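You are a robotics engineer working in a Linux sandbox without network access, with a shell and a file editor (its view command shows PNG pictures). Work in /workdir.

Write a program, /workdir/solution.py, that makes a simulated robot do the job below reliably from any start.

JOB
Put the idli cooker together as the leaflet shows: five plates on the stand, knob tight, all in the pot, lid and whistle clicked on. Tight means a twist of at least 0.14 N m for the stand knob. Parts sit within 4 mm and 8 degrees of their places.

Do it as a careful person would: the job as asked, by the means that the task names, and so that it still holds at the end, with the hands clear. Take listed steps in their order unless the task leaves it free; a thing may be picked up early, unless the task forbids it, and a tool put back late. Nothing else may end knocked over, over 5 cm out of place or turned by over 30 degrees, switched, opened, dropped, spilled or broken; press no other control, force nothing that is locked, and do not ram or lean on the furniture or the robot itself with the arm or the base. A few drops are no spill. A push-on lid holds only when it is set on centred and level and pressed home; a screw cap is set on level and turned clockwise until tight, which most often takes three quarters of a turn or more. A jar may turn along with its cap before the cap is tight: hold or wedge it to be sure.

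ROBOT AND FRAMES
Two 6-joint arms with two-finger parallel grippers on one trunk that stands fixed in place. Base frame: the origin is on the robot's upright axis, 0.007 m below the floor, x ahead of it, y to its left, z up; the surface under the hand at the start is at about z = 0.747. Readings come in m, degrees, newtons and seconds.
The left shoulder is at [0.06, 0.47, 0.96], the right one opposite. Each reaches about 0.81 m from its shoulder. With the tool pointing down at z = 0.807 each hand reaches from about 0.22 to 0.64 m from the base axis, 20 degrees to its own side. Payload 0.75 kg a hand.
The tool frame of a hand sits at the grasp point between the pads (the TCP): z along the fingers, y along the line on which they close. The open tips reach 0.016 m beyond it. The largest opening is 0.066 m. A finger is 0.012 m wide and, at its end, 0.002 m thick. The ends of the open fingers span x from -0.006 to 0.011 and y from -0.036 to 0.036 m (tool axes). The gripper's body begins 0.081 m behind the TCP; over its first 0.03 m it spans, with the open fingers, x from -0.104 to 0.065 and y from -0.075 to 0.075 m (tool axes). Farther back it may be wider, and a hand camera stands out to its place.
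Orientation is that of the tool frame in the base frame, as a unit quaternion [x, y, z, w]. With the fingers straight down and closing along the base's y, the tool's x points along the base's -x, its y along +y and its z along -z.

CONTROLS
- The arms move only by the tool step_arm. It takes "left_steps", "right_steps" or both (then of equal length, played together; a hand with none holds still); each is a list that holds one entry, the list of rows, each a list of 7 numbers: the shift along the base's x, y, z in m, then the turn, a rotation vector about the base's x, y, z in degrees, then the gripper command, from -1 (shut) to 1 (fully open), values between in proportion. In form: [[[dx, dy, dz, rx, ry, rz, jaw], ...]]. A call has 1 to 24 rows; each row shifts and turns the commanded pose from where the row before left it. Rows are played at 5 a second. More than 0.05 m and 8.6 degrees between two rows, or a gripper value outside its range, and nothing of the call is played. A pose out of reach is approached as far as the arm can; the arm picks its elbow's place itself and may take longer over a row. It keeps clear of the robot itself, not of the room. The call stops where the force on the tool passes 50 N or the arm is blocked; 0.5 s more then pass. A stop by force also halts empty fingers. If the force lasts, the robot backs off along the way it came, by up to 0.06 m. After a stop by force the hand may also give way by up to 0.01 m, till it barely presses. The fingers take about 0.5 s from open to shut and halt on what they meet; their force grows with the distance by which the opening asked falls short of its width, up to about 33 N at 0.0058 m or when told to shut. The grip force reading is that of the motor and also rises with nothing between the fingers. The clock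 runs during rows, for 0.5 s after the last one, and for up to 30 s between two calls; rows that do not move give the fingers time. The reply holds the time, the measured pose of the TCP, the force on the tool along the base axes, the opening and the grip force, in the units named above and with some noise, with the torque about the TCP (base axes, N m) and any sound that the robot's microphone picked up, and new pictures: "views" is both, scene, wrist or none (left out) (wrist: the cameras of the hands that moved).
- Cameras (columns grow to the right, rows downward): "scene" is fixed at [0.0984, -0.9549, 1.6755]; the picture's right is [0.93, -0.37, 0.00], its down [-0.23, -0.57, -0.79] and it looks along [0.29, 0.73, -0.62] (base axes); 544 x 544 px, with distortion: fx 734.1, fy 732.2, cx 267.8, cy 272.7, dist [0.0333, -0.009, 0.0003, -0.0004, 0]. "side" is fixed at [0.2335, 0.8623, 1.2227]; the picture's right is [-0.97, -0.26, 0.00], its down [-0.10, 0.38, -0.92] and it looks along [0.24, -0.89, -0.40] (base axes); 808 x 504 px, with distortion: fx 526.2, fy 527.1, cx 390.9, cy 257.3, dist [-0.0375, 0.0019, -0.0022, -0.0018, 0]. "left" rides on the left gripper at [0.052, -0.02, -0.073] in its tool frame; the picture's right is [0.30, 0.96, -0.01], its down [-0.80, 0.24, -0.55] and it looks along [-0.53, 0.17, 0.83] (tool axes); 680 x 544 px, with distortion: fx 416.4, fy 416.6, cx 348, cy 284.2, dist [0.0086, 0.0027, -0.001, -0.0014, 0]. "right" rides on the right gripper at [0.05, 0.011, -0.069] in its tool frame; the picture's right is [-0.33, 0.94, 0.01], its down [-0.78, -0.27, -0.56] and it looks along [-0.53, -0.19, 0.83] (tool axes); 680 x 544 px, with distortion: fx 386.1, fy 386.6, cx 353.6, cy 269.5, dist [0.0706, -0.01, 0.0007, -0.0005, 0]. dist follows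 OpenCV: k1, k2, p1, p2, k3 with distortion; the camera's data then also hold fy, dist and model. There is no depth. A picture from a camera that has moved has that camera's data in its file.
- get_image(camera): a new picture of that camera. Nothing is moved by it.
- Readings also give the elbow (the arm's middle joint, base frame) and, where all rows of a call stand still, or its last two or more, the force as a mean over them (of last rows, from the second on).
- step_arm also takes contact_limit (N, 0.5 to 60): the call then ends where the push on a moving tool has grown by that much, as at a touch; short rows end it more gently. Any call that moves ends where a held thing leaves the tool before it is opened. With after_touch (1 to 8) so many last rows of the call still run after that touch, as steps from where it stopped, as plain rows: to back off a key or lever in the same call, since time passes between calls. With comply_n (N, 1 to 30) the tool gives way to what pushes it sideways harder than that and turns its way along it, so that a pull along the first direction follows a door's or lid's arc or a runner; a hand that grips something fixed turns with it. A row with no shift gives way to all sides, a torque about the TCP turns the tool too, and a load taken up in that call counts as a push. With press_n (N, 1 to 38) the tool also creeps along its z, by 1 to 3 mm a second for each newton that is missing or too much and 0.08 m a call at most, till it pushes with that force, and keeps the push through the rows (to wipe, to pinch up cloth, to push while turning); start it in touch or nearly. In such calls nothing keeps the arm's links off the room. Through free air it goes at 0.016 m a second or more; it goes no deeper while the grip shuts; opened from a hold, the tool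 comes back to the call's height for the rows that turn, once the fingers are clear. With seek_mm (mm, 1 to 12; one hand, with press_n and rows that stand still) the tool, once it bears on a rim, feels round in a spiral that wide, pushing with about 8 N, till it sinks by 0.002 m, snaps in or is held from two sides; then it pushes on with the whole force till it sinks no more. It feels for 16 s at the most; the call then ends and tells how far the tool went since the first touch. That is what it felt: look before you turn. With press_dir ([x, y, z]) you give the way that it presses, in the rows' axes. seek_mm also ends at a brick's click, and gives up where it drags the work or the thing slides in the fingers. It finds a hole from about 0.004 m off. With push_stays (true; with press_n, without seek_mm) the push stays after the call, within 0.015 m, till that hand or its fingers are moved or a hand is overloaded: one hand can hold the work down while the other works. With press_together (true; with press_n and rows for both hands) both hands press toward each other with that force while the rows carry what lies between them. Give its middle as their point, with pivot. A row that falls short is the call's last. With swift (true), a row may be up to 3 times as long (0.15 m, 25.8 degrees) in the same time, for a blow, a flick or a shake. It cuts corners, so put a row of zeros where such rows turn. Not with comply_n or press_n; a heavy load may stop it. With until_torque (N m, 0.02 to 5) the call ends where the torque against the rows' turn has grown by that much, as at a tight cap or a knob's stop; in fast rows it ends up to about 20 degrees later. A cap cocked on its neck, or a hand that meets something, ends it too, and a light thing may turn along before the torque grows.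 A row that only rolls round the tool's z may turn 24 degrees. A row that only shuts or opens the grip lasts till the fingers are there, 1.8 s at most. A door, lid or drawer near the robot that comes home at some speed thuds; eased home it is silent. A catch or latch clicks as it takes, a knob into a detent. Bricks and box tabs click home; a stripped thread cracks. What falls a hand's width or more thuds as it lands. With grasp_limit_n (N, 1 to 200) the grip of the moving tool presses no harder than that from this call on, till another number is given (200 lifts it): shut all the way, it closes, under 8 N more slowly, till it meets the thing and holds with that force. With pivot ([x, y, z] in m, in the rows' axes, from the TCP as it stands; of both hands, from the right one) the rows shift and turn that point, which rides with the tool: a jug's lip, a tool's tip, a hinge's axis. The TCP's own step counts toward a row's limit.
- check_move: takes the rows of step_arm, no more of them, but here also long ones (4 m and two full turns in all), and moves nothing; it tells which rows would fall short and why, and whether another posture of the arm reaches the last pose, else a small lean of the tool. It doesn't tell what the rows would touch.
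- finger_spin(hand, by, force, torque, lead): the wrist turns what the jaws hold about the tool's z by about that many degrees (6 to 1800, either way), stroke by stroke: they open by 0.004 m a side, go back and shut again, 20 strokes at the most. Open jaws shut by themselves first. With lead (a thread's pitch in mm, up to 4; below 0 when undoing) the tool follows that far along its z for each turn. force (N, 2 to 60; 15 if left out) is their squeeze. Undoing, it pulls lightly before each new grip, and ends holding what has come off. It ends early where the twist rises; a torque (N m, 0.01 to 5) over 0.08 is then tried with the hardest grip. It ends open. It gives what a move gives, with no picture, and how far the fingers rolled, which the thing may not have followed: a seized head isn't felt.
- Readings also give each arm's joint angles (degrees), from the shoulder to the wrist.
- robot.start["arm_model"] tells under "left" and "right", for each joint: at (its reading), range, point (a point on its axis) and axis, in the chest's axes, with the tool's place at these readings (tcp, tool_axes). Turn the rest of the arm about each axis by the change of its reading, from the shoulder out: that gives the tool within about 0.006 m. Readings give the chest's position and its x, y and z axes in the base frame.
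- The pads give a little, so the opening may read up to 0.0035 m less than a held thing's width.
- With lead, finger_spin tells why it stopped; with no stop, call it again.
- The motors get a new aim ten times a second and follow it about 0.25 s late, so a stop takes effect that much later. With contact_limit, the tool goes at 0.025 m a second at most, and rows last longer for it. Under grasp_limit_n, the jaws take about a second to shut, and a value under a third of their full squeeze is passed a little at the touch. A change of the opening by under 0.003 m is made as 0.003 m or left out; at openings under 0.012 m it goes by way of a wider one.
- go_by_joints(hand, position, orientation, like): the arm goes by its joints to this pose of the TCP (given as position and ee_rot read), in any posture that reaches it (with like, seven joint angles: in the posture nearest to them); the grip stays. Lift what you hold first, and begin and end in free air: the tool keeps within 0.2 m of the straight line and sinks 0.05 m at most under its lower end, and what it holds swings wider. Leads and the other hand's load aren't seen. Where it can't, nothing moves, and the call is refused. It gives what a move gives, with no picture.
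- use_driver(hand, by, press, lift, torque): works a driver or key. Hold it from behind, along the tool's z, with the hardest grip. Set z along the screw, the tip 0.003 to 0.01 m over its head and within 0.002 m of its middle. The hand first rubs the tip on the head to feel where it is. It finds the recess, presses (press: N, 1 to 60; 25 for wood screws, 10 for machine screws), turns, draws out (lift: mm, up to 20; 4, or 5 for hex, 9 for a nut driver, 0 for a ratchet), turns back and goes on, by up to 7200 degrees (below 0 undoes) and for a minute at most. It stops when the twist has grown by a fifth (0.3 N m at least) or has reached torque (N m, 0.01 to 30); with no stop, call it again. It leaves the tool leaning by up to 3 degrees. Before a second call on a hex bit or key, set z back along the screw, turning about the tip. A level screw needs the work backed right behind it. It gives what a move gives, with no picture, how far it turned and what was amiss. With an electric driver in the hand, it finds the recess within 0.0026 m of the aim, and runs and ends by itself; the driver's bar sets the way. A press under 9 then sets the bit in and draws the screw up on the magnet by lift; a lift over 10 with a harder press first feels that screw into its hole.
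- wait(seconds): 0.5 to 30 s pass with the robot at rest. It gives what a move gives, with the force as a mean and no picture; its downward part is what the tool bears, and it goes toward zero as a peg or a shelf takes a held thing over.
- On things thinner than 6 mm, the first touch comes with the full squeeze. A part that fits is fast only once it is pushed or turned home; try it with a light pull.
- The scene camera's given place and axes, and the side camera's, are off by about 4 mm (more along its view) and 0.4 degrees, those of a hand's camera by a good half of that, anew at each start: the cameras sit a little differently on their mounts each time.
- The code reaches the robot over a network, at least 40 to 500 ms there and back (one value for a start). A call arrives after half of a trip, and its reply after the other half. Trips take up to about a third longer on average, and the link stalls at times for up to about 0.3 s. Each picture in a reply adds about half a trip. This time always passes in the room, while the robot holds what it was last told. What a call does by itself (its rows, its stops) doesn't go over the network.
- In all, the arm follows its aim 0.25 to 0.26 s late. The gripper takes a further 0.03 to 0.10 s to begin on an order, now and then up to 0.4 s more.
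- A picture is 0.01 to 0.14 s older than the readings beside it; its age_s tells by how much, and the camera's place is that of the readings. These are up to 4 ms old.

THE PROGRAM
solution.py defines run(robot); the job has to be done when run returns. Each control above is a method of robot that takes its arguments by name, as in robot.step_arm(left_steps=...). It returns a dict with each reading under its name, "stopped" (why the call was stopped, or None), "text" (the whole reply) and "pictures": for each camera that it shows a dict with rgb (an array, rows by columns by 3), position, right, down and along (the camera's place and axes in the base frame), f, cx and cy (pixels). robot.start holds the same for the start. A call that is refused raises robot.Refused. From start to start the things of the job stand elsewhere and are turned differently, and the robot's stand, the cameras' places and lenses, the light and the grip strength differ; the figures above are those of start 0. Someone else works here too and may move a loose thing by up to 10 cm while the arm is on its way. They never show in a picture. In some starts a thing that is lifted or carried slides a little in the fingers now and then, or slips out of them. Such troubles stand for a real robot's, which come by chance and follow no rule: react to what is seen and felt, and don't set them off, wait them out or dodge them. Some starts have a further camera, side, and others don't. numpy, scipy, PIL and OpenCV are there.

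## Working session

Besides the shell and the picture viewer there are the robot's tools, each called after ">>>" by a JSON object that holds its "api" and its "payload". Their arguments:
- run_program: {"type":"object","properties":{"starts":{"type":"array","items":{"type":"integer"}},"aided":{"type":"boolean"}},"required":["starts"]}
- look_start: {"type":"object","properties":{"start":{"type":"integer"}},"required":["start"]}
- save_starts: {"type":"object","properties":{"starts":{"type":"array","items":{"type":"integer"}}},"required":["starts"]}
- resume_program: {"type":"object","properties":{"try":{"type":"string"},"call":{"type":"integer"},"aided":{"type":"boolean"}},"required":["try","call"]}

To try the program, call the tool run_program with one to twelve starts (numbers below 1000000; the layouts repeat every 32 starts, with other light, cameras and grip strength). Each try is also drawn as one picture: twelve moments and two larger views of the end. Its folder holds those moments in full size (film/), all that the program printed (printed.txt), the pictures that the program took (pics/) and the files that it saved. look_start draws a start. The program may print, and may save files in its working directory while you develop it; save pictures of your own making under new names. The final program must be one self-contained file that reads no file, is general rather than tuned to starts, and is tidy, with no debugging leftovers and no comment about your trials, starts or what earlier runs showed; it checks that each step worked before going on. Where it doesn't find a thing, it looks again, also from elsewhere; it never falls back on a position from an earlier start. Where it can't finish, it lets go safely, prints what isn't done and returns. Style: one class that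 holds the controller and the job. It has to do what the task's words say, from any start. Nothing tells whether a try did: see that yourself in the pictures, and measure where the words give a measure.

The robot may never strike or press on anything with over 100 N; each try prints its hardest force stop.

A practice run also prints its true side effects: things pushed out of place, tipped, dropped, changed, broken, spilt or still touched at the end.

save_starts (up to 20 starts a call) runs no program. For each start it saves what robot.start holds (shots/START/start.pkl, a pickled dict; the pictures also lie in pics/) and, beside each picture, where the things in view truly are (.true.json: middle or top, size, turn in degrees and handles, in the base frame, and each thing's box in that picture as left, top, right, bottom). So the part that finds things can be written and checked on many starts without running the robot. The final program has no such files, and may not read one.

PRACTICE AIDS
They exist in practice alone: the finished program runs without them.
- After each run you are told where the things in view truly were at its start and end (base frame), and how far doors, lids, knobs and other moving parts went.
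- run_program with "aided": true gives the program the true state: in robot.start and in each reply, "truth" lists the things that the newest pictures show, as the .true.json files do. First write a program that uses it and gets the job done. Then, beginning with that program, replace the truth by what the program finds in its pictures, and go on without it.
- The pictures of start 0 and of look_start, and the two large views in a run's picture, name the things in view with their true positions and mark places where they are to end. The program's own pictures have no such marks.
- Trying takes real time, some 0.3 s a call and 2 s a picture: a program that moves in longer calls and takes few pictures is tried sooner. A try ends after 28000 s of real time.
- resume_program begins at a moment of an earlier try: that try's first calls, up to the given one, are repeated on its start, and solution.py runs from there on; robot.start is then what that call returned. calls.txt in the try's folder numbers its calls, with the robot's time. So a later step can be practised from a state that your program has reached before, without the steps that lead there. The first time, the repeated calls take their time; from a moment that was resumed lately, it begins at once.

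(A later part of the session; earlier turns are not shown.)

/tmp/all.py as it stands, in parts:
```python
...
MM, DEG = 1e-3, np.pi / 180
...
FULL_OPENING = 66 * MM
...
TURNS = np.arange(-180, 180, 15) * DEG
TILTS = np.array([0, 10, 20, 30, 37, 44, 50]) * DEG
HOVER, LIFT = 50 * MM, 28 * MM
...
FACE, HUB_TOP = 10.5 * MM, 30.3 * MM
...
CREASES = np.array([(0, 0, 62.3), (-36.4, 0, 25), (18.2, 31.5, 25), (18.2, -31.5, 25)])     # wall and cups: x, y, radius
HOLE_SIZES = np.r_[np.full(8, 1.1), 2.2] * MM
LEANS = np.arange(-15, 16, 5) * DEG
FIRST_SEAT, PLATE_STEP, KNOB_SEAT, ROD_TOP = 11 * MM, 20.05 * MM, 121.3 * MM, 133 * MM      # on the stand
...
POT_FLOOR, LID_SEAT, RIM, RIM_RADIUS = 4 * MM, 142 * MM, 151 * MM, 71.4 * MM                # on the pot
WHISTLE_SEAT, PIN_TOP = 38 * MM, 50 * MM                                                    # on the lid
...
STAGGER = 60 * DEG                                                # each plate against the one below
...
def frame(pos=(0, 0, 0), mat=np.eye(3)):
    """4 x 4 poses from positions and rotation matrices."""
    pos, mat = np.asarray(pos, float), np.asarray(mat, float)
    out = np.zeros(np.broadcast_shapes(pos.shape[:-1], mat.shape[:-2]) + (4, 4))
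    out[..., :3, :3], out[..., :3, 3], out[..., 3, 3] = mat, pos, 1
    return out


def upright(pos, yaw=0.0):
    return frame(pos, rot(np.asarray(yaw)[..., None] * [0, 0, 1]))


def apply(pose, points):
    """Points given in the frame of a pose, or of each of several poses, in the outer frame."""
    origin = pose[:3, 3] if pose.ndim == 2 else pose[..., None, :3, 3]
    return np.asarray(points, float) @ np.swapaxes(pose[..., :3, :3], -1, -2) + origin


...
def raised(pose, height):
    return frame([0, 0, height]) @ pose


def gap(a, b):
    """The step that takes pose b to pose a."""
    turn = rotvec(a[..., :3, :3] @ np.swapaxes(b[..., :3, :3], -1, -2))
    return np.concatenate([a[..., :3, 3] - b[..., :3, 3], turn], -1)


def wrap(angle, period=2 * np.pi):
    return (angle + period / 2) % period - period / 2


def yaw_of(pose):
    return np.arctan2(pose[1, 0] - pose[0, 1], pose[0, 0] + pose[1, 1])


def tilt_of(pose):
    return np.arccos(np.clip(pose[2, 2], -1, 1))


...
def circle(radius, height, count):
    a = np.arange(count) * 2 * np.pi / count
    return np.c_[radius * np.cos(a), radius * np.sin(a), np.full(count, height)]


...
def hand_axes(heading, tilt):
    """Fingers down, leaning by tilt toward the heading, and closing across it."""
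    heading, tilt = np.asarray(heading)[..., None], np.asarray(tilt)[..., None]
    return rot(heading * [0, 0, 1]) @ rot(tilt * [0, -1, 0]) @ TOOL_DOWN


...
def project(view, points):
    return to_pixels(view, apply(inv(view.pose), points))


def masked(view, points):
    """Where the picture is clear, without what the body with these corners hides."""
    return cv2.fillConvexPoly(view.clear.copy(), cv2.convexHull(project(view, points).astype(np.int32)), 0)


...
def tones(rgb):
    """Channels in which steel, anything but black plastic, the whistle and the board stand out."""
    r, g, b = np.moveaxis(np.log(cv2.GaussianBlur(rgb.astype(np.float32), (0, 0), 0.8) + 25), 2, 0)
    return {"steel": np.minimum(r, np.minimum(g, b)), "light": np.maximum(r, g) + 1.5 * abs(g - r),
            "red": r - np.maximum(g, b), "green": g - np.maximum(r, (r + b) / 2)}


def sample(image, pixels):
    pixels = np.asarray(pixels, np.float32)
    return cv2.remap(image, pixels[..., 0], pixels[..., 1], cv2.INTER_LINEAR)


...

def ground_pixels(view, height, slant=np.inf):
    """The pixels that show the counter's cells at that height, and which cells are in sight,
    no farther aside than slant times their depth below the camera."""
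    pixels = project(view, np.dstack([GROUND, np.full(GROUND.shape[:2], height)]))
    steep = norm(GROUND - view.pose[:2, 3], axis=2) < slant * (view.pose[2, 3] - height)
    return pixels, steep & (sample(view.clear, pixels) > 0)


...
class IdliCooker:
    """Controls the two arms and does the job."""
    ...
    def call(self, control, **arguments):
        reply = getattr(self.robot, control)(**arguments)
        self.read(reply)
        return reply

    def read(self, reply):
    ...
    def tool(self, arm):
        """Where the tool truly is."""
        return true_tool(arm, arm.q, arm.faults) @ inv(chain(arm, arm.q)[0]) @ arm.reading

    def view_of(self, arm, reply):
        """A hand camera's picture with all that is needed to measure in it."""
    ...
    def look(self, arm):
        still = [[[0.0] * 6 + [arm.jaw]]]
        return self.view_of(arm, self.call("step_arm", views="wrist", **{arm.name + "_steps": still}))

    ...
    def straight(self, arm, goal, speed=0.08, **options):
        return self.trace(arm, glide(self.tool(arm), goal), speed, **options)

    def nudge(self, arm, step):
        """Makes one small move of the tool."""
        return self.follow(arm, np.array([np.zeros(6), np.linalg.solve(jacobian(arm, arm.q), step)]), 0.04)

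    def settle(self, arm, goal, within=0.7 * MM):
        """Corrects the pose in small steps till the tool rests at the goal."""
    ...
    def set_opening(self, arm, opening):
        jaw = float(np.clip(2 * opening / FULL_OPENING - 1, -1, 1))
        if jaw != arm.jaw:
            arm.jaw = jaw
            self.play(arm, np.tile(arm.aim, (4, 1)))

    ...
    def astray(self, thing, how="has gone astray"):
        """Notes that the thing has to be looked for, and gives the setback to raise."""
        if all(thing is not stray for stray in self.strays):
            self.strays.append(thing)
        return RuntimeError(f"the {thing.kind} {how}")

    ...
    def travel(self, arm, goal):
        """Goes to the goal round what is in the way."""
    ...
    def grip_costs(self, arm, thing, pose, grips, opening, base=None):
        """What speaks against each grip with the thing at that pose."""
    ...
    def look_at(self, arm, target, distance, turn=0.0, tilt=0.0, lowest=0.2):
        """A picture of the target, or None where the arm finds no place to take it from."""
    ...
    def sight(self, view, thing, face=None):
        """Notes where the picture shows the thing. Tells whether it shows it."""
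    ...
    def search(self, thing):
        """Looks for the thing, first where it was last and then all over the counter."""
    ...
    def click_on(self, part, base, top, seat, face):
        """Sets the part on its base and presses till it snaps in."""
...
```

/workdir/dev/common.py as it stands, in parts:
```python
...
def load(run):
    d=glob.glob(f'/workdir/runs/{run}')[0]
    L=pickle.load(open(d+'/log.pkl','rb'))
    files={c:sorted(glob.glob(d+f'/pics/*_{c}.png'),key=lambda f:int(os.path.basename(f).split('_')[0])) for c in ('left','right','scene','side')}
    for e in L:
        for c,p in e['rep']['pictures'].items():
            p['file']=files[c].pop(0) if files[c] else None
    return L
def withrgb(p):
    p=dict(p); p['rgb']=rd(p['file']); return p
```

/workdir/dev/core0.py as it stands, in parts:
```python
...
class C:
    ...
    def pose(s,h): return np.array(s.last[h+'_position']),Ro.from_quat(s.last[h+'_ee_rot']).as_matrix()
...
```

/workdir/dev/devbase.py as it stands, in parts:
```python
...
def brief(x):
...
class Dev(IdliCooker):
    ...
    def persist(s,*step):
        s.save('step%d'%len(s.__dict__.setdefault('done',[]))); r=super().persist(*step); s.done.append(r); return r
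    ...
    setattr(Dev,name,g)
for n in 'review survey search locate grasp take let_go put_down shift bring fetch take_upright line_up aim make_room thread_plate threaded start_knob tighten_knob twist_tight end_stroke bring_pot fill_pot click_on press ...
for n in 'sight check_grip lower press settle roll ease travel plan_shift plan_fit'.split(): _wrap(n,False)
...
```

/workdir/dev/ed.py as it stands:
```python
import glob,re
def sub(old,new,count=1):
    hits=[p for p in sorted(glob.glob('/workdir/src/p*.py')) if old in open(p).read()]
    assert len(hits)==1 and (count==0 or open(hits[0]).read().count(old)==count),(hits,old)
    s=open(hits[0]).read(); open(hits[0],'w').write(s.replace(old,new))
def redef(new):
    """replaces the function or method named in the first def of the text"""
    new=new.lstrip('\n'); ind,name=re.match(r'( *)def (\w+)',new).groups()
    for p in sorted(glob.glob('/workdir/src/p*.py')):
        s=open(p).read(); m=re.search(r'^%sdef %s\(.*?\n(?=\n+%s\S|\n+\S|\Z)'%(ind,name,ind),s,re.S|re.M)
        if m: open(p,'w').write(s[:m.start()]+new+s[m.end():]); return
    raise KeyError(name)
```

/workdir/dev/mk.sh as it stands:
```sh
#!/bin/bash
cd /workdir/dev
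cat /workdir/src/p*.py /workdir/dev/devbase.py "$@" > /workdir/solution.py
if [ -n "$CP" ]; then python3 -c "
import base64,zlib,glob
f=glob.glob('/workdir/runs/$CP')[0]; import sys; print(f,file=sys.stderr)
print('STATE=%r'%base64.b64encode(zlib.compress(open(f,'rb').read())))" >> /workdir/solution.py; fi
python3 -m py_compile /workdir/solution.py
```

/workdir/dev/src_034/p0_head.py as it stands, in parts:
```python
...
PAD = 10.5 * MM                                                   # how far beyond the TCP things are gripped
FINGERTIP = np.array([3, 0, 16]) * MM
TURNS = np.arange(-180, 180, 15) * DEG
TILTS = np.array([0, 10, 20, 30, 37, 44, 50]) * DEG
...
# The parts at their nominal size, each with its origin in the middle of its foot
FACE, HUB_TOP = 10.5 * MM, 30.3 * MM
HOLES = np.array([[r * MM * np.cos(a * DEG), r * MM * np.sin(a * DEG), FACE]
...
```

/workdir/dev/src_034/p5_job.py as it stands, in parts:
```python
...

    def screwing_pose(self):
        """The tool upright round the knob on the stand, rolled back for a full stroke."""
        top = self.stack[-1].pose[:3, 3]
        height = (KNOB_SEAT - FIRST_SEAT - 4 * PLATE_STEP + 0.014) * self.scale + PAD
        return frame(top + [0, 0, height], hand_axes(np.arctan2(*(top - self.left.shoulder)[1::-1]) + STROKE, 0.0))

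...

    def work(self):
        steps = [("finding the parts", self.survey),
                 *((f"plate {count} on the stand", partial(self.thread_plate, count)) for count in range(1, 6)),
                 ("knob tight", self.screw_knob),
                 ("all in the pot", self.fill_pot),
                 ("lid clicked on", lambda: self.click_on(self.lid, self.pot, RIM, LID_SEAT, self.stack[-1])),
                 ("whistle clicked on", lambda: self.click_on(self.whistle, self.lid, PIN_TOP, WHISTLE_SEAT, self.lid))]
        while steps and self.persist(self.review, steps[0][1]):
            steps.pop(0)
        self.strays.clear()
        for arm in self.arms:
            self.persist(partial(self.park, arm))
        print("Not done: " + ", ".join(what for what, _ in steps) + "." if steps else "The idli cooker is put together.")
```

```bash
cd /workdir/dev && cat > x1.py <<'E'
def main(d):
    arm=d.left
    def yaws():
        d.look(arm); T=d.truth
        P=sorted([t for t in T if t['name']=='idli plate'],key=lambda t:t['centre'][2]); st=[t for t in T if t['name'] in('idli stand','stand knob')]
        print([t['yaw'] for t in st+P],st[0]['centre'],st[0]['tilt'],brief(d.tool(arm)))
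    for turn,tilt in ((0,0),(-70,10),(70,20),(0,20)):
        v=d.look_at(arm,apply(d.stand.pose,[0,0,.07]),.19,turn*DEG,tilt*DEG,lowest=.08); print(v.k,d.sight(v,d.stand),brief(d.tool(arm)))
    heading=np.arctan2(*(d.stand.pose[:3,3]-arm.shoulder)[1::-1])
    for i in (3,):
        c=d.stack[i].pose[:3,3]+[0,0,.012]
        def at(a,r):
            axes=hand_axes(heading+a,44*DEG)
            return frame(c-r*np.array([np.cos(heading+a),np.sin(heading+a),0])-axes@np.array([-2.5,0,16])*MM,axes)
        R=.0647*d.scale
        d.travel(arm,at(0,R+.025)); d.set_opening(arm,0); d.settle(arm,at(0,R+.006)); yaws()
        for r in (3,1,0,-1,-2):
            d.nudge(arm,gap(at(0,R+r*MM),d.tool(arm))); yaws()
        for a in range(3,16,3):
            d.nudge(arm,gap(at(-a*DEG,R-2*MM),d.tool(arm))); yaws()
        d.call('get_image',camera='scene')
        d.straight(arm,at(-15*DEG,R+.02),.03); yaws()
E
CP=034_start79/cp_step7* ./mk.sh x1.py
```

```text
/workdir/runs/034_start79/cp_step7_555.pkl
```

>>> {"api": "resume_program", "payload": {"try": "034_start79", "call": 555, "aided": true}}

```text
start 79: the program ran to its end; ended at 975 s after 10 calls; force stops 0; side effects: none; picture: runs/035_start79/film.png
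truly, at the start (base frame, m): idli pot middle [0.595, -0.088, 0.835], turned -84.0 degrees; idli stand middle [0.448, 0.115, 0.826], turned -70.0 degrees; idli plate middle [0.391, 0.24, 0.776], turned 140.0 degrees; idli plate middle [0.314, 0.446, 0.776], turned -122.0 degrees; idli plate middle [0.531, 0.261, 0.776], turned 136.0 degrees; idli plate middle [0.513, 0.433, 0.776], turned 7.0 degrees; idli plate middle [0.571, 0.12, 0.776], turned -14.0 degrees; stand knob middle [0.474, 0.011, 0.772], turned -26.0 degrees; idli pot lid middle [0.39, -0.129, 0.786], turned -14.0 degrees; whistle middle [0.361, 0.04, 0.772], turned -111.0 degrees; green board middle [0.474, 0.145, 0.756], turned -84.0 degrees; yellow sweet box right front ear middle [0.595, -0.307, 0.751], turned to -0.0 degrees (shut 90.0, open 0.0)
truly, at the end (base frame, m): idli pot middle [0.595, -0.088, 0.835], turned -84.0 degrees; idli stand middle [0.436, 0.119, 0.826], turned -108.0 degrees; idli plate middle [0.435, 0.119, 0.845], turned 135.0 degrees; idli plate middle [0.435, 0.119, 0.865], turned 175.0 degrees; idli plate middle [0.436, 0.119, 0.806], turned -6.0 degrees; idli plate middle [0.435, 0.119, 0.826], turned 46.0 degrees; idli plate middle [0.436, 0.119, 0.787], turned -69.0 degrees; stand knob middle [0.436, 0.119, 0.891], turned 137.0 degrees; idli pot lid middle [0.39, -0.129, 0.786], turned -14.0 degrees; whistle middle [0.361, 0.04, 0.772], turned -111.0 degrees; green board middle [0.474, 0.145, 0.756], turned -84.0 degrees; yellow sweet box right side middle [0.605, -0.408, 0.751], turned to 0.0 degrees (shut 90.0, open 0.0); yellow sweet box right back ear middle [0.615, -0.507, 0.751], turned to 0.0 degrees (shut 90.0, open 0.0); yellow sweet box right front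 ear middle [0.595, -0.307, 0.751], turned to -0.0 degrees (shut 90.0, open 0.0); mango sweet middle [0.748, -0.072, 0.795], turned 98.0 degrees; yellow sweet box right lid wing middle [0.634, -0.603, 0.751], turned to 0.0 degrees (shut 90.0, open 0.0)
truly, parts that move: yellow sweet box right front ear turns from 90 (shut) to 0 (open) degrees: -0 at the start, -0 to -0 on the way, -0 at the end; yellow sweet box right side turns from 90 (shut) to 0 (open) degrees: 0 at the start, 0 to 0 on the way, 0 at the end; yellow sweet box right back ear turns from 90 (shut) to 0 (open) degrees: 0 at the start, 0 to 0 on the way, 0 at the end; yellow sweet box right lid wing turns from 90 (shut) to 0 (open) degrees: 0 at the start, 0 to 0 on the way, 0 at the end; yellow sweet box inner wall turns from 90 (shut) to 0 (open) degrees: 0 at the start, 0 to 0 on the way, 0 at the end; yellow sweet box wall top turns from 90 (shut) to 0 (open) degrees: -0 at the start, -0 to -0 on the way, -0 at the end; yellow sweet box front wall turns from 90 (shut) to 0 (open) degrees: -0 at the start, -0 to -0 on the way, -0 at the end
3 True <404.6 118.8 941.6 y-44 t0.3>
5 True <433.7 161.8 934.0 y-114 t9.9>
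8 True <386.5 78.7 926.3 y27 t20.1>
10 True <379.9 145.1 927.8 y-43 t20.4>
^^^
  File "solution.py", line 1971, in main
    d.travel(arm,at(0,R+.025)); d.set_opening(arm,0); d.settle(arm,at(0,R+.006)); yaws()
    ~~~~~~~~^^^^^^^^^^^^^^^^^^
  File "solution.py", line 1930, in g
    try: r=f(s,*a,**k)
           ~^^^^^^^^^^
  File "solution.py", line 1012, in travel
    raise RuntimeError("there is no free way for the hand")
RuntimeError: there is no free way for the hand
```

```bash
cd /workdir/dev && cat > t1.py <<'E'
from lib import *
ims=[]
d=IdliCooker.__new__(IdliCooker); d.__dict__.update(pickle.load(open('/workdir/runs/034_start79/cp_step7_555.pkl','rb')))
L=load('035_start79')
for k in (3,5,8,10):
    e=L[k]; r=dict(e['rep']); r['pictures']={c:withrgb(p) for c,p in r['pictures'].items()}; d.read(r); v=d.view_of(d.left,r); d.sight(v,d.stand)
    c=project(v,apply(d.stand.pose,[0,0,.07])); z=1.5; M=np.array([[z,0,250-z*c[0]],[0,z,250-z*c[1]]]); im=cv2.warpAffine(v.rgb,M,(500,500),flags=cv2.INTER_CUBIC)
    for s in v.spots: cv2.circle(im,tuple((M@np.r_[s[:2],1]).round().astype(int).tolist()),7,(255,0,0),1)
    ims.append(im)
cv2.imwrite('m0.png',np.vstack([np.hstack(ims[:2]),np.hstack(ims[2:])])[...,::-1])
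E
python3 t1.py
```

```text
(no output)
```

View /workdir/dev/m0.png

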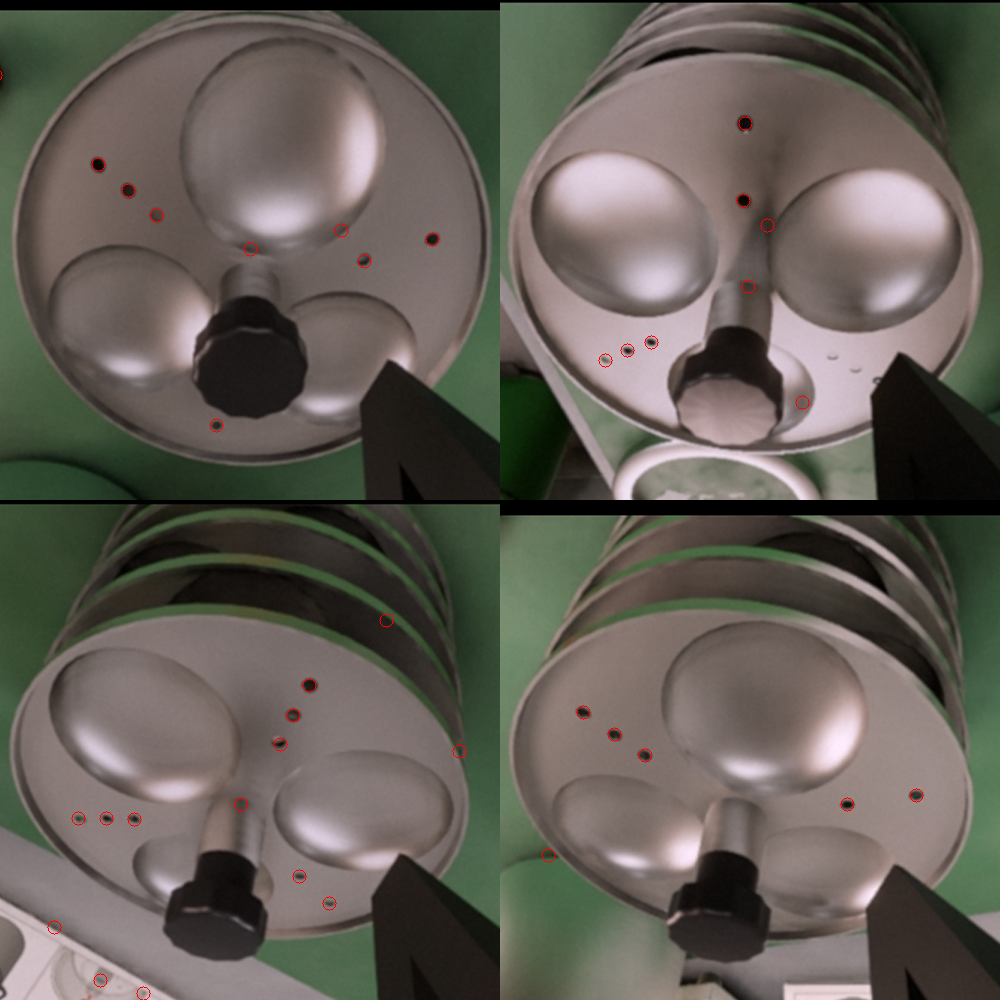

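```bash
cd /workdir/dev && sed -i 's/((0,0),(-70,10),(70,20),(0,20))/((0,30),(-40,40),(50,40),(0,40))/; s/\[0,0,.07\]),.19/[0,0,.04]),.22/; s/lowest=.08/lowest=.05/; s/d.travel(arm,at(0,R+.025)); d.set_opening(arm,0)/d.set_opening(arm,0); print(joints_for(arm,at(0,R+.025))\/DEG); d.travel(arm,at(0,R+.025))/; s/44\*DEG/37*DEG/' x1.py && CP=034_start79/cp_step7* ./mk.sh x1.py
```

```text
/workdir/runs/034_start79/cp_step7_555.pkl
```

>>> {"api": "resume_program", "payload": {"try": "034_start79", "call": 555, "aided": true}}

```text
start 79: the program ran to its end; ended at 1013 s after 40 calls; force stops 0; side effects: none; picture: runs/036_start79/film.png
truly, at the start (base frame, m): idli pot middle [0.595, -0.088, 0.835], turned -84.0 degrees; idli stand middle [0.448, 0.115, 0.826], turned -70.0 degrees; idli plate middle [0.391, 0.24, 0.776], turned 140.0 degrees; idli plate middle [0.314, 0.446, 0.776], turned -122.0 degrees; idli plate middle [0.531, 0.261, 0.776], turned 136.0 degrees; idli plate middle [0.513, 0.433, 0.776], turned 7.0 degrees; idli plate middle [0.571, 0.12, 0.776], turned -14.0 degrees; stand knob middle [0.474, 0.011, 0.772], turned -26.0 degrees; idli pot lid middle [0.39, -0.129, 0.786], turned -14.0 degrees; whistle middle [0.361, 0.04, 0.772], turned -111.0 degrees; green board middle [0.474, 0.145, 0.756], turned -84.0 degrees; yellow sweet box right front ear middle [0.595, -0.307, 0.751], turned to -0.0 degrees (shut 90.0, open 0.0)
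truly, at the end (base frame, m): idli pot middle [0.595, -0.088, 0.835], turned -84.0 degrees; idli stand middle [0.44, 0.118, 0.826], turned -110.0 degrees; idli plate middle [0.439, 0.118, 0.845], turned 133.0 degrees; idli plate middle [0.439, 0.117, 0.865], turned 173.0 degrees; idli plate middle [0.44, 0.118, 0.806], turned -8.0 degrees; idli plate middle [0.439, 0.117, 0.826], turned 44.0 degrees; idli plate middle [0.44, 0.117, 0.787], turned -71.0 degrees; stand knob middle [0.44, 0.118, 0.891], turned 135.0 degrees; idli pot lid middle [0.39, -0.129, 0.786], turned -14.0 degrees; whistle middle [0.361, 0.04, 0.772], turned -111.0 degrees; green board middle [0.474, 0.145, 0.756], turned -84.0 degrees; yellow sweet box right side middle [0.605, -0.408, 0.751], turned to 0.0 degrees (shut 90.0, open 0.0); yellow sweet box right back ear middle [0.615, -0.507, 0.751], turned to 0.0 degrees (shut 90.0, open 0.0); yellow sweet box right front ear middle [0.595, -0.307, 0.751], turned to -0.0 degrees (shut 90.0, open 0.0); yellow sweet box right lid wing middle [0.634, -0.603, 0.751], turned to 0.0 degrees (shut 90.0, open 0.0)
truly, parts that move: yellow sweet box right front ear turns from 90 (shut) to 0 (open) degrees: -0 at the start, -0 to -0 on the way, -0 at the end; yellow sweet box right side turns from 90 (shut) to 0 (open) degrees: 0 at the start, 0 to 0 on the way, 0 at the end; yellow sweet box right back ear turns from 90 (shut) to 0 (open) degrees: 0 at the start, 0 to 0 on the way, 0 at the end; yellow sweet box right lid wing turns from 90 (shut) to 0 (open) degrees: 0 at the start, 0 to 0 on the way, 0 at the end
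3 True <350.7 170.4 905.0 y-43 t30.3>
5 True <400.5 228.3 885.9 y-83 t40.1>
8 True <320.9 88.1 885.6 y6 t40.1>
10 True <321.8 156.6 887.0 y-29 t40.3>
[ 43.9   8.6 132.7 -20.8   0.8  19.6]
[-108.0, 137.0, -69.0, -6.0, 46.0, 135.0, 175.0] [0.436, 0.119, 0.826] 0 <371.8 173.9 853.8 y-44 t36.8>
[-108.0, 137.0, -69.0, -6.0, 46.0, 135.0, 175.0] [0.436, 0.119, 0.826] 0 <374.2 171.3 852.9 y-43 t36.9>
[-108.0, 137.0, -69.0, -6.0, 46.0, 135.0, 175.0] [0.436, 0.119, 0.826] 0 <375.0 170.7 853.7 y-43 t36.6>
[-108.0, 137.0, -69.0, -6.0, 46.0, 135.0, 175.0] [0.436, 0.119, 0.826] 0 <377.8 170.4 853.3 y-43 t36.7>
[-108.0, 137.0, -69.0, -6.0, 46.0, 135.0, 175.0] [0.436, 0.119, 0.826] 0 <378.3 169.3 854.0 y-44 t37.3>
[-108.0, 137.0, -68.0, -5.0, 47.0, 135.0, 176.0] [0.436, 0.118, 0.826] 0 <378.3 167.6 853.9 y-43 t37.1>
[-108.0, 136.0, -69.0, -6.0, 46.0, 135.0, 175.0] [0.437, 0.118, 0.826] 0 <381.8 168.9 856.6 y-46 t37.9>
[-109.0, 135.0, -70.0, -7.0, 45.0, 134.0, 174.0] [0.439, 0.117, 0.827] 1 <389.2 167.3 859.9 y-50 t40.3>
[-110.0, 135.0, -71.0, -8.0, 44.0, 133.0, 173.0] [0.44, 0.118, 0.826] 0 <387.9 185.6 849.5 y-52 t35.2>
[-110.0, 135.0, -71.0, -8.0, 44.0, 133.0, 173.0] [0.44, 0.118, 0.826] 0 <394.7 176.5 858.6 y-55 t38.8>
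[-110.0, 135.0, -71.0, -8.0, 44.0, 133.0, 173.0] [0.44, 0.118, 0.826] 0 <392.9 183.0 853.2 y-58 t36.5>
[-110.0, 135.0, -71.0, -8.0, 44.0, 133.0, 173.0] [0.44, 0.118, 0.826] 0 <383.6 199.7 855.3 y-58 t37.3>
```

```bash
cd /workdir/dev && sed -i 's/035_start79/036_start79/; s/0,0,.07/0,0,.06/' t1.py && python3 t1.py
```

```text
(no output)
```

View /workdir/dev/m0.png

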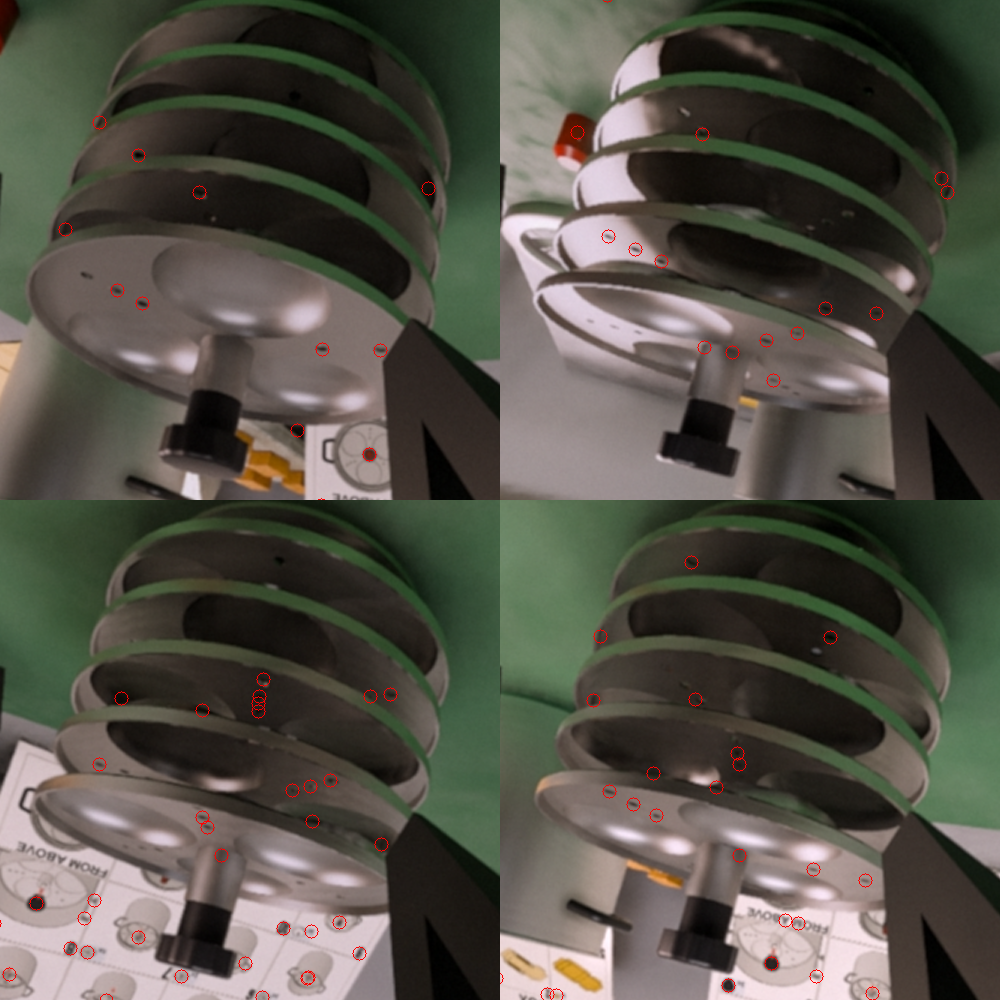

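```bash
cd /workdir/dev && python3 - <<'E'
import re
s=open('/workdir/src/p2_vis.py').read()
print(re.findall(r'^def (\w+\(.*)',s,re.M))
for n in ('tones','sample','sampled','handle_scores'):
    m=re.search(r'^def %s\(.*?\n(?=\n\n)'%n,s,re.S|re.M)
    if m: print(m.group(0))
E
```

```text
['to_pixels(view, points):', 'project(view, points):', 'masked(view, points):', 'on_level(view, pixels, height):', 'dark_spots(rgb):', 'fit_pose(view, pose, points, pixels, normals, guess, spread, scale, noise, soft):', 'hole_marks(view, pose, scale, reach):', 'match_holes(view, guess, scale, spread):', 'find_plates(view, floor, scale):', 'colour_cast(rgb):', 'tones(rgb):', 'sample(image, pixels):', 'outline_marks(view, pose, outlines, scale, reach):', 'cup_guess(view, guess, scale):', 'refine(view, kind, pose, guess, scale, spread, slack):', 'match(view, kind, guess, scale, spread, expected=True, slack=6 * MM):', 'handle_scores(view, pose, scale):', 'ground_pixels(view, height, slant=np.inf):', 'find_rings(view, kind, floor, scale):', 'find_blobs(view, kind, floor, scale):', 'likely_places(view, kind, floor, scale):', 'find_board(views, height, inside):']
def tones(rgb):
    """Channels in which steel, anything but black plastic, the whistle and the board stand out."""
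    r, g, b = np.moveaxis(np.log(cv2.GaussianBlur(rgb.astype(np.float32), (0, 0), 0.8) + 25), 2, 0)
    return {"steel": np.minimum(r, np.minimum(g, b)), "light": np.maximum(r, g) + 1.5 * abs(g - r),
            "red": r - np.maximum(g, b), "green": g - np.maximum(r, (r + b) / 2)}

def sample(image, pixels):
    pixels = np.asarray(pixels, np.float32)
    return cv2.remap(image, pixels[..., 0], pixels[..., 1], cv2.INTER_LINEAR)

def handle_scores(view, pose, scale):
    """How well the pot's black handles show at every third degree of its turn."""
    bars = np.array([[92, y, 1, 0] for y in np.linspace(-16, 16, 7)]
                    + [[x, y, 0, 1] for x in (80, 85, 90) for y in (-21, 21)])
    turned = pose @ upright([0, 0, 0], np.arange(0, 360, 3) * DEG)
    pixels = [project(view, apply(turned, np.c_[bars[:, :2] + aside * bars[:, 2:], np.full(13, 125)] * MM * scale))
              for aside in (-7.5, 0, 7.5)]
    inner, bar, outer = (sample(view.tones["light"], p) for p in pixels)
    clear = masked(view, apply(pose, scale * circle(RIM_RADIUS, RIM, 40)))
    darker = np.clip(np.minimum(inner, outer) - bar, 0, 0.6) * sample(clear, pixels[1])
    return darker.reshape(2, 60, -1).sum((0, 2))
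```

```bash
cd /workdir/dev && cat > e_tmp.py <<'E'
from ed import *
sub('''def ground_pixels(''','''def cup_scores(view, pose, scale):
    """How well the cups of a plate under another one show at each of CUP_TURNS from its pose."""
    ring = circle(1, 0, 72)
    ring = ring[abs(ring[:, 1]) > 0.4]
    cups = pose @ upright([0, 0, 0], CUP_TURNS[:, None] + np.arange(3) * 120 * DEG)
    inner, crease, outer = (apply(cups, ((CREASES[1, 2] + aside) * ring + [*CREASES[1, :2], FACE / MM]) * MM * scale)
                            .reshape(len(CUP_TURNS), -1, 3) for aside in (-1.3, 0, 1.3))
    clear = masked(view, apply(pose, scale * circle(PLATE_RIM[0] + MM, FACE + PLATE_STEP - 2 * MM, 60)))
    within = 1 - masked(view, apply(pose, scale * circle(PLATE_RIM[0] - 2.5 * MM, FACE + 5 * MM, 60)))
    step = sample(view.tones["steel"], project(view, outer)) - sample(view.tones["steel"], project(view, inner))
    return ((np.clip(np.maximum(step, -0.5 * step), 0, 0.12) - 0.03) * sample(clear * within, project(view, crease))).sum(1)


def ground_pixels(''')
sub('''LEANS = np''','''PLATE_RIM = np.array([64.3, 10.5]) * MM                           # radius and height
CUP_TURNS = np.arange(-60, 60) * DEG
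LEANS = np''')
E
python3 e_tmp.py; cat > t1.py <<'E'
from lib import *
d=IdliCooker.__new__(IdliCooker); d.__dict__.update(pickle.load(open('/workdir/runs/034_start79/cp_step7_555.pkl','rb')))
L=load('036_start79'); tot=0
true=np.array([-69,-6,46,135,175])
def show(S): 
    return [(int(wrap(CUP_TURNS[s.argmax()]/DEG-t,120)),round(float(s.max()),1),round(float(s[abs(wrap(CUP_TURNS-CUP_TURNS[s.argmax()],120*DEG))>8*DEG].max()),1)) for s,t in zip(S,true)]
for k in (3,5,8,10):
    e=L[k]; r=dict(e['rep']); r['pictures']={c:withrgb(p) for c,p in r['pictures'].items()}; d.read(r); v=d.view_of(d.left,r); ok=d.sight(v,d.stand)
    top=d.stack[-1].pose
    S=np.array([cup_scores(v,frame(top[:3,3]-[0,0,(4-i)*PLATE_STEP*d.scale]),d.scale) for i in range(4)]); tot=tot+S
    print(k,ok,top[:3,3]*1e3,round(yaw_of(top)/DEG),tilt_of(top)/DEG,show(S))
print(show(tot))
E
python3 t1.py
```

```text
3 True [432.6  117.84 849.45] 85 0.0 [(27, 0.9, 0.5), (30, 1.2, 0.8), (31, 0.9, 0.7), (30, 1.8, 0.7)]
5 True [430.52 118.13 849.77] 83 0.0 [(31, 1.4, 1.3), (28, 1.4, 0.8), (30, 2.6, 1.1), (35, 2.7, 2.5)]
8 True [428.78 117.38 850.57] 85 0.0 [(20, 1.2, 1.1), (30, 1.2, 1.0), (33, 1.5, 1.0), (27, 3.4, 1.1)]
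10 True [431.35 118.4  849.91] 84 0.0 [(29, 1.0, 0.9), (29, 1.6, 0.8), (29, 2.0, 0.4), (29, 2.8, 1.3)]
[(31, 3.6, 2.5), (28, 4.8, 1.8), (30, 6.5, 1.7), (28, 8.8, 3.5)]
```

```bash
cd /workdir/dev && cat > t2.py <<'E'
from lib import *
d=IdliCooker.__new__(IdliCooker); d.__dict__.update(pickle.load(open('/workdir/runs/034_start79/cp_step7_555.pkl','rb')))
L=load('036_start79'); ims=[]
true=np.array([-69,-6,46,135,175])-90
for k in (5,8):
    e=L[k]; r=dict(e['rep']); r['pictures']={c:withrgb(p) for c,p in r['pictures'].items()}; d.read(r); v=d.view_of(d.left,r); ok=d.sight(v,d.stand)
    top=d.stack[-1].pose; scale=d.scale
    c=project(v,apply(d.stand.pose,[0,0,.06])); z=2.2; M=np.array([[z,0,350-z*c[0]],[0,z,280-z*c[1]]]); im=cv2.warpAffine((255*(v.rgb/255)**.55).astype(np.uint8),M,(700,560),flags=cv2.INTER_CUBIC)
    for i in range(5):
        pose=upright(top[:3,3]-[0,0,(4-i)*PLATE_STEP*d.scale],true[i]*DEG)
        clear = masked(v, apply(pose, scale * circle(PLATE_RIM[0] + MM, FACE + PLATE_STEP - 2 * MM, 60)))|(i==4)
        within = 1 - masked(v, apply(pose, scale * circle(PLATE_RIM[0] - 2.5 * MM, FACE + 5 * MM, 60)))
        P=project(v,apply(pose,np.vstack([circle(r,10.5,50)+[x,y,0] for x,y,r in CREASES[1:]])*MM*scale))
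        for p in P[sample(clear*within,P[None])[0]>0]: cv2.circle(im,tuple((M@np.r_[p,1]).round().astype(int).tolist()),1,(255,0,0),-1)
        for p in project(v,apply(pose,circle(64.7,14.8,60)*MM*scale)): cv2.circle(im,tuple((M@np.r_[p,1]).round().astype(int).tolist()),0,(255,255,0),-1)
    ims.append(im)
cv2.imwrite('m0.png',np.hstack(ims)[::-1,::-1,::-1])
E
python3 t2.py
```

```text
(no output)
```

View /workdir/dev/m0.png

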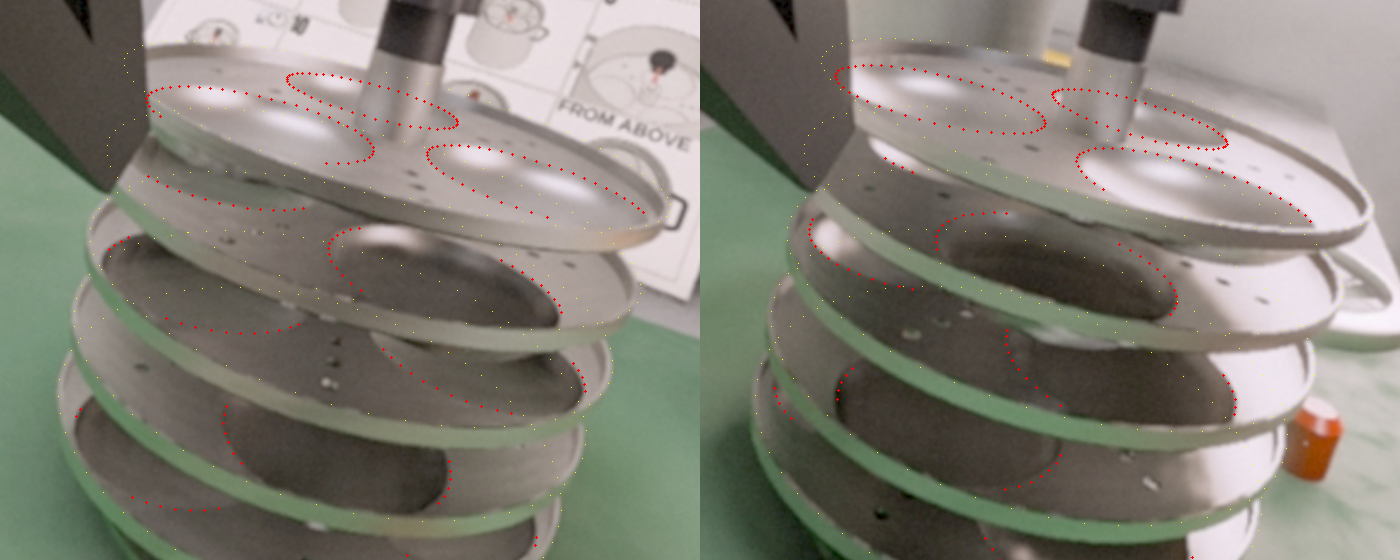

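```bash
cd /workdir/dev && cat > e_tmp.py <<'E'
from ed import *
sub('''PLATE_RIM = np.array([64.3, 10.5]) * MM                           # radius and height
''','')
sub('FACE, HUB_TOP = 10.5 * MM, 30.3 * MM','FACE, HUB_TOP, PLATE_RADIUS = 10.5 * MM, 30.3 * MM, 64.3 * MM')
sub('PLATE_RIM[0]','PLATE_RADIUS',2)
sub('''FINGERTIP = np.array([3, 0, 16]) * MM
''','''FINGERTIP, FINGER_EDGE = np.array([[3, 0, 16], [-2.5, 0, 16]]) * MM
''')
sub('''    def screwing_pose(self):''','''    def misturns(self):
        """By how much the second to the fifth plate are each turned from their place on the one below."""
        scores = np.tile(-abs(CUP_TURNS) / 10, (4, 1))
        for turn in (-60, 0, 60):
            view = self.look_at(self.left, self.stack[0].pose[:3, 3], 0.22, turn * DEG, 40 * DEG, lowest=0.05)
            if self.sight(view, self.stand):
                places = [upright([0, 0, -n * PLATE_STEP * self.scale], -n * STAGGER) for n in (4, 3, 2, 1)]
                scores += [cup_scores(view, self.stack[-1].pose @ place, self.scale) for place in places]
        return wrap(np.diff(np.r_[CUP_TURNS[scores.argmax(1)], 0]), 2 * STAGGER)

    def turn_plate(self, plate, angle):
        """Strokes the plate's rim with the fingertips, which turns it and those on it by the angle."""
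        def beside(plate, heading, tilt, along, off):
            axes = hand_axes(heading, tilt)
            tip = upright([0, 0, 0], heading + along * angle) @ [-PLATE_RADIUS * self.scale - off, 0, FACE, 0]
            return frame(plate.pose[:3, 3] + tip[..., :3] - axes @ FINGER_EDGE, axes)

        arm, top, ways = self.left, self.stack[-1], np.array(list(product(TURNS, TILTS[4:])))
        costs = sum(self.grip_costs(arm, self.stand, np.eye(4), beside(level, *ways.T, along, 0.015), 0)
                    for level, along in product((plate, top), (-0.5, 0.5)))
        if costs.min() == np.inf:
            return
        way = ways[costs.argmin()]
        self.travel(arm, raised(beside(top, *way, -0.5, 0.015), HOVER))
        if not self.sight(self.look(arm), self.stand):
            raise self.astray(self.stand, "isn't where it was")
        self.set_opening(arm, 0)
        self.straight(arm, raised(beside(top, *way, -0.5, 0.015), 0.025))
        self.straight(arm, beside(plate, *way, -0.5, 0.015), 0.04)
        self.settle(arm, beside(plate, *way, -0.5, 4 * MM))
        for along in np.linspace(-0.5, 0.5, 2 + int(abs(angle) / (4 * DEG))):
            self.settle(arm, beside(plate, *way, along, -(2 + 5 * (along + 0.5) * abs(angle)) * MM), MM)
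        self.straight(arm, beside(plate, *way, 0.5, 0.015), 0.03)
        self.straight(arm, raised(beside(top, *way, 0.5, 0.015), HOVER), 0.04)
        self.set_opening(arm, FULL_OPENING)

    def stagger_plates(self):
        """Looks in between the plates, and turns those back whose cups aren't midway between the ones below."""
        wrong = [(plate, angle) for plate, angle in zip(self.stack[1:], self.misturns()) if abs(angle) > 5.5 * DEG]
        for plate, angle in wrong:
            self.turn_plate(plate, np.clip(-angle, -40 * DEG, 40 * DEG))
        if wrong:
            raise RuntimeError("a plate had turned on the stand")

    def screwing_pose(self):''')
redef('''
    def work(self):
        steps = [("finding the parts", self.survey),
                 *((f"plate {count} on the stand", partial(self.thread_plate, count)) for count in range(1, 6)),
                 ("plates staggered", self.stagger_plates),
                 ("knob tight", self.screw_knob),
                 ("all in the pot", self.fill_pot),
                 ("lid clicked on", lambda: self.click_on(self.lid, self.pot, RIM, LID_SEAT, self.stack[-1])),
                 ("whistle clicked on", lambda: self.click_on(self.whistle, self.lid, PIN_TOP, WHISTLE_SEAT, self.lid))]
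        undone, stuck = [], False
        for what, step in steps:
            if stuck or not self.persist(self.review, step):
                undone.append(what)
                stuck = stuck or step != self.stagger_plates
        self.strays.clear()
        for arm in self.arms:
            self.persist(partial(self.park, arm))
        print(f"Not done: {', '.join(undone)}." if undone else "The idli cooker is put together.")
''')
E
python3 e_tmp.py; sed -i "s/for n in 'review survey/for n in 'misturns turn_plate stagger_plates review survey/" devbase.py
cat > x1.py <<'E'
def main(d):
    keep=d.turn_plate; m=d.misturns
    def yaws():
        d.look(d.left); T=d.truth
        P=sorted([t for t in T if t['name']=='idli plate'],key=lambda t:t['centre'][2]); return (np.diff([t['yaw'] for t in P]))%120-60
    def tp(p,a): keep(p,a); print(' turned',[q is p for q in d.stack].index(True),round(a/DEG),yaws())
    def mt(): r=m(); print('seen',r/DEG,yaws()); return r
    d.turn_plate=tp; d.misturns=mt
    d.persist(d.review,d.stagger_plates)
E
CP=034_start79/cp_step6* ./mk.sh x1.py; ls ../runs/031_start69/cp_step6* ../runs/032_start73/cp_step6* ../runs/034_start74/cp_step6* ../runs/029_start11/cp_step6*
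```

```text
../runs/031_start69/cp_step6_414.pkl
../runs/032_start73/cp_step6_374.pkl
../runs/034_start74/cp_step6_366.pkl/workdir/runs/034_start79/cp_step6_381.pkl
ls: cannot access '../runs/029_start11/cp_step6*': No such file or directory
```

>>> {"api": "resume_program", "payload": {"try": "034_start79", "call": 381, "aided": true}}

```text
start 79: the program ran to its end; ended at 831 s after 83 calls; force stops 0; side effects: none; picture: runs/037_start79/film.png
truly, at the start (base frame, m): idli pot middle [0.595, -0.088, 0.835], turned -84.0 degrees; idli stand middle [0.448, 0.115, 0.826], turned -70.0 degrees; idli plate middle [0.391, 0.24, 0.776], turned 140.0 degrees; idli plate middle [0.314, 0.446, 0.776], turned -122.0 degrees; idli plate middle [0.531, 0.261, 0.776], turned 136.0 degrees; idli plate middle [0.513, 0.433, 0.776], turned 7.0 degrees; idli plate middle [0.571, 0.12, 0.776], turned -14.0 degrees; stand knob middle [0.474, 0.011, 0.772], turned -26.0 degrees; idli pot lid middle [0.39, -0.129, 0.786], turned -14.0 degrees; whistle middle [0.361, 0.04, 0.772], turned -111.0 degrees; green board middle [0.474, 0.145, 0.756], turned -84.0 degrees; yellow sweet box right front ear middle [0.595, -0.307, 0.751], turned to -0.0 degrees (shut 90.0, open 0.0)
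truly, at the end (base frame, m): idli pot middle [0.595, -0.088, 0.835], turned -84.0 degrees; idli stand middle [0.439, 0.115, 0.826], turned -69.0 degrees; idli plate middle [0.439, 0.115, 0.845], turned 158.0 degrees; idli plate middle [0.439, 0.115, 0.865], turned -162.0 degrees; idli plate middle [0.439, 0.116, 0.806], turned 33.0 degrees; idli plate middle [0.439, 0.115, 0.826], turned 85.0 degrees; idli plate middle [0.44, 0.115, 0.787], turned -29.0 degrees; stand knob middle [0.335, 0.002, 0.772], turned -11.0 degrees; idli pot lid middle [0.39, -0.129, 0.786], turned -14.0 degrees; whistle middle [0.361, 0.04, 0.772], turned -111.0 degrees; green board middle [0.474, 0.145, 0.756], turned -84.0 degrees; yellow sweet box right side middle [0.605, -0.408, 0.751], turned to 0.0 degrees (shut 90.0, open 0.0); yellow sweet box right back ear middle [0.615, -0.507, 0.751], turned to 0.0 degrees (shut 90.0, open 0.0); yellow sweet box right front ear middle [0.595, -0.307, 0.751], turned to -0.0 degrees (shut 90.0, open 0.0); mango sweet middle [0.748, -0.072, 0.795], turned 98.0 degrees; yellow sweet box right lid wing middle [0.634, -0.603, 0.751], turned to 0.0 degrees (shut 90.0, open 0.0)
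truly, parts that move: yellow sweet box right front ear turns from 90 (shut) to 0 (open) degrees: -0 at the start, -0 to -0 on the way, -0 at the end; yellow sweet box right side turns from 90 (shut) to 0 (open) degrees: 0 at the start, 0 to 0 on the way, 0 at the end; yellow sweet box right back ear turns from 90 (shut) to 0 (open) degrees: 0 at the start, 0 to 0 on the way, 0 at the end; yellow sweet box right lid wing turns from 90 (shut) to 0 (open) degrees: 0 at the start, 0 to 0 on the way, 0 at the end; yellow sweet box inner wall turns from 90 (shut) to 0 (open) degrees: 0 at the start, 0 to 0 on the way, 0 at the end; yellow sweet box wall top turns from 90 (shut) to 0 (open) degrees: -0 at the start, -0 to -0 on the way, -0 at the end; yellow sweet box front wall turns from 90 (shut) to 0 (open) degrees: -0 at the start, -0 to -0 on the way, -0 at the end
seen [ 4. -8. 31. -3.] [  3.  -8.  28. -19.]
 turned 2 8 [  3.  -8.  29. -20.]
 turned 3 -31 [  2.  -8.  13. -20.]
Setback: a plate had turned on the stand.
seen [0. 0. 0. 0.] [  2.  -8.  13. -20.]
```

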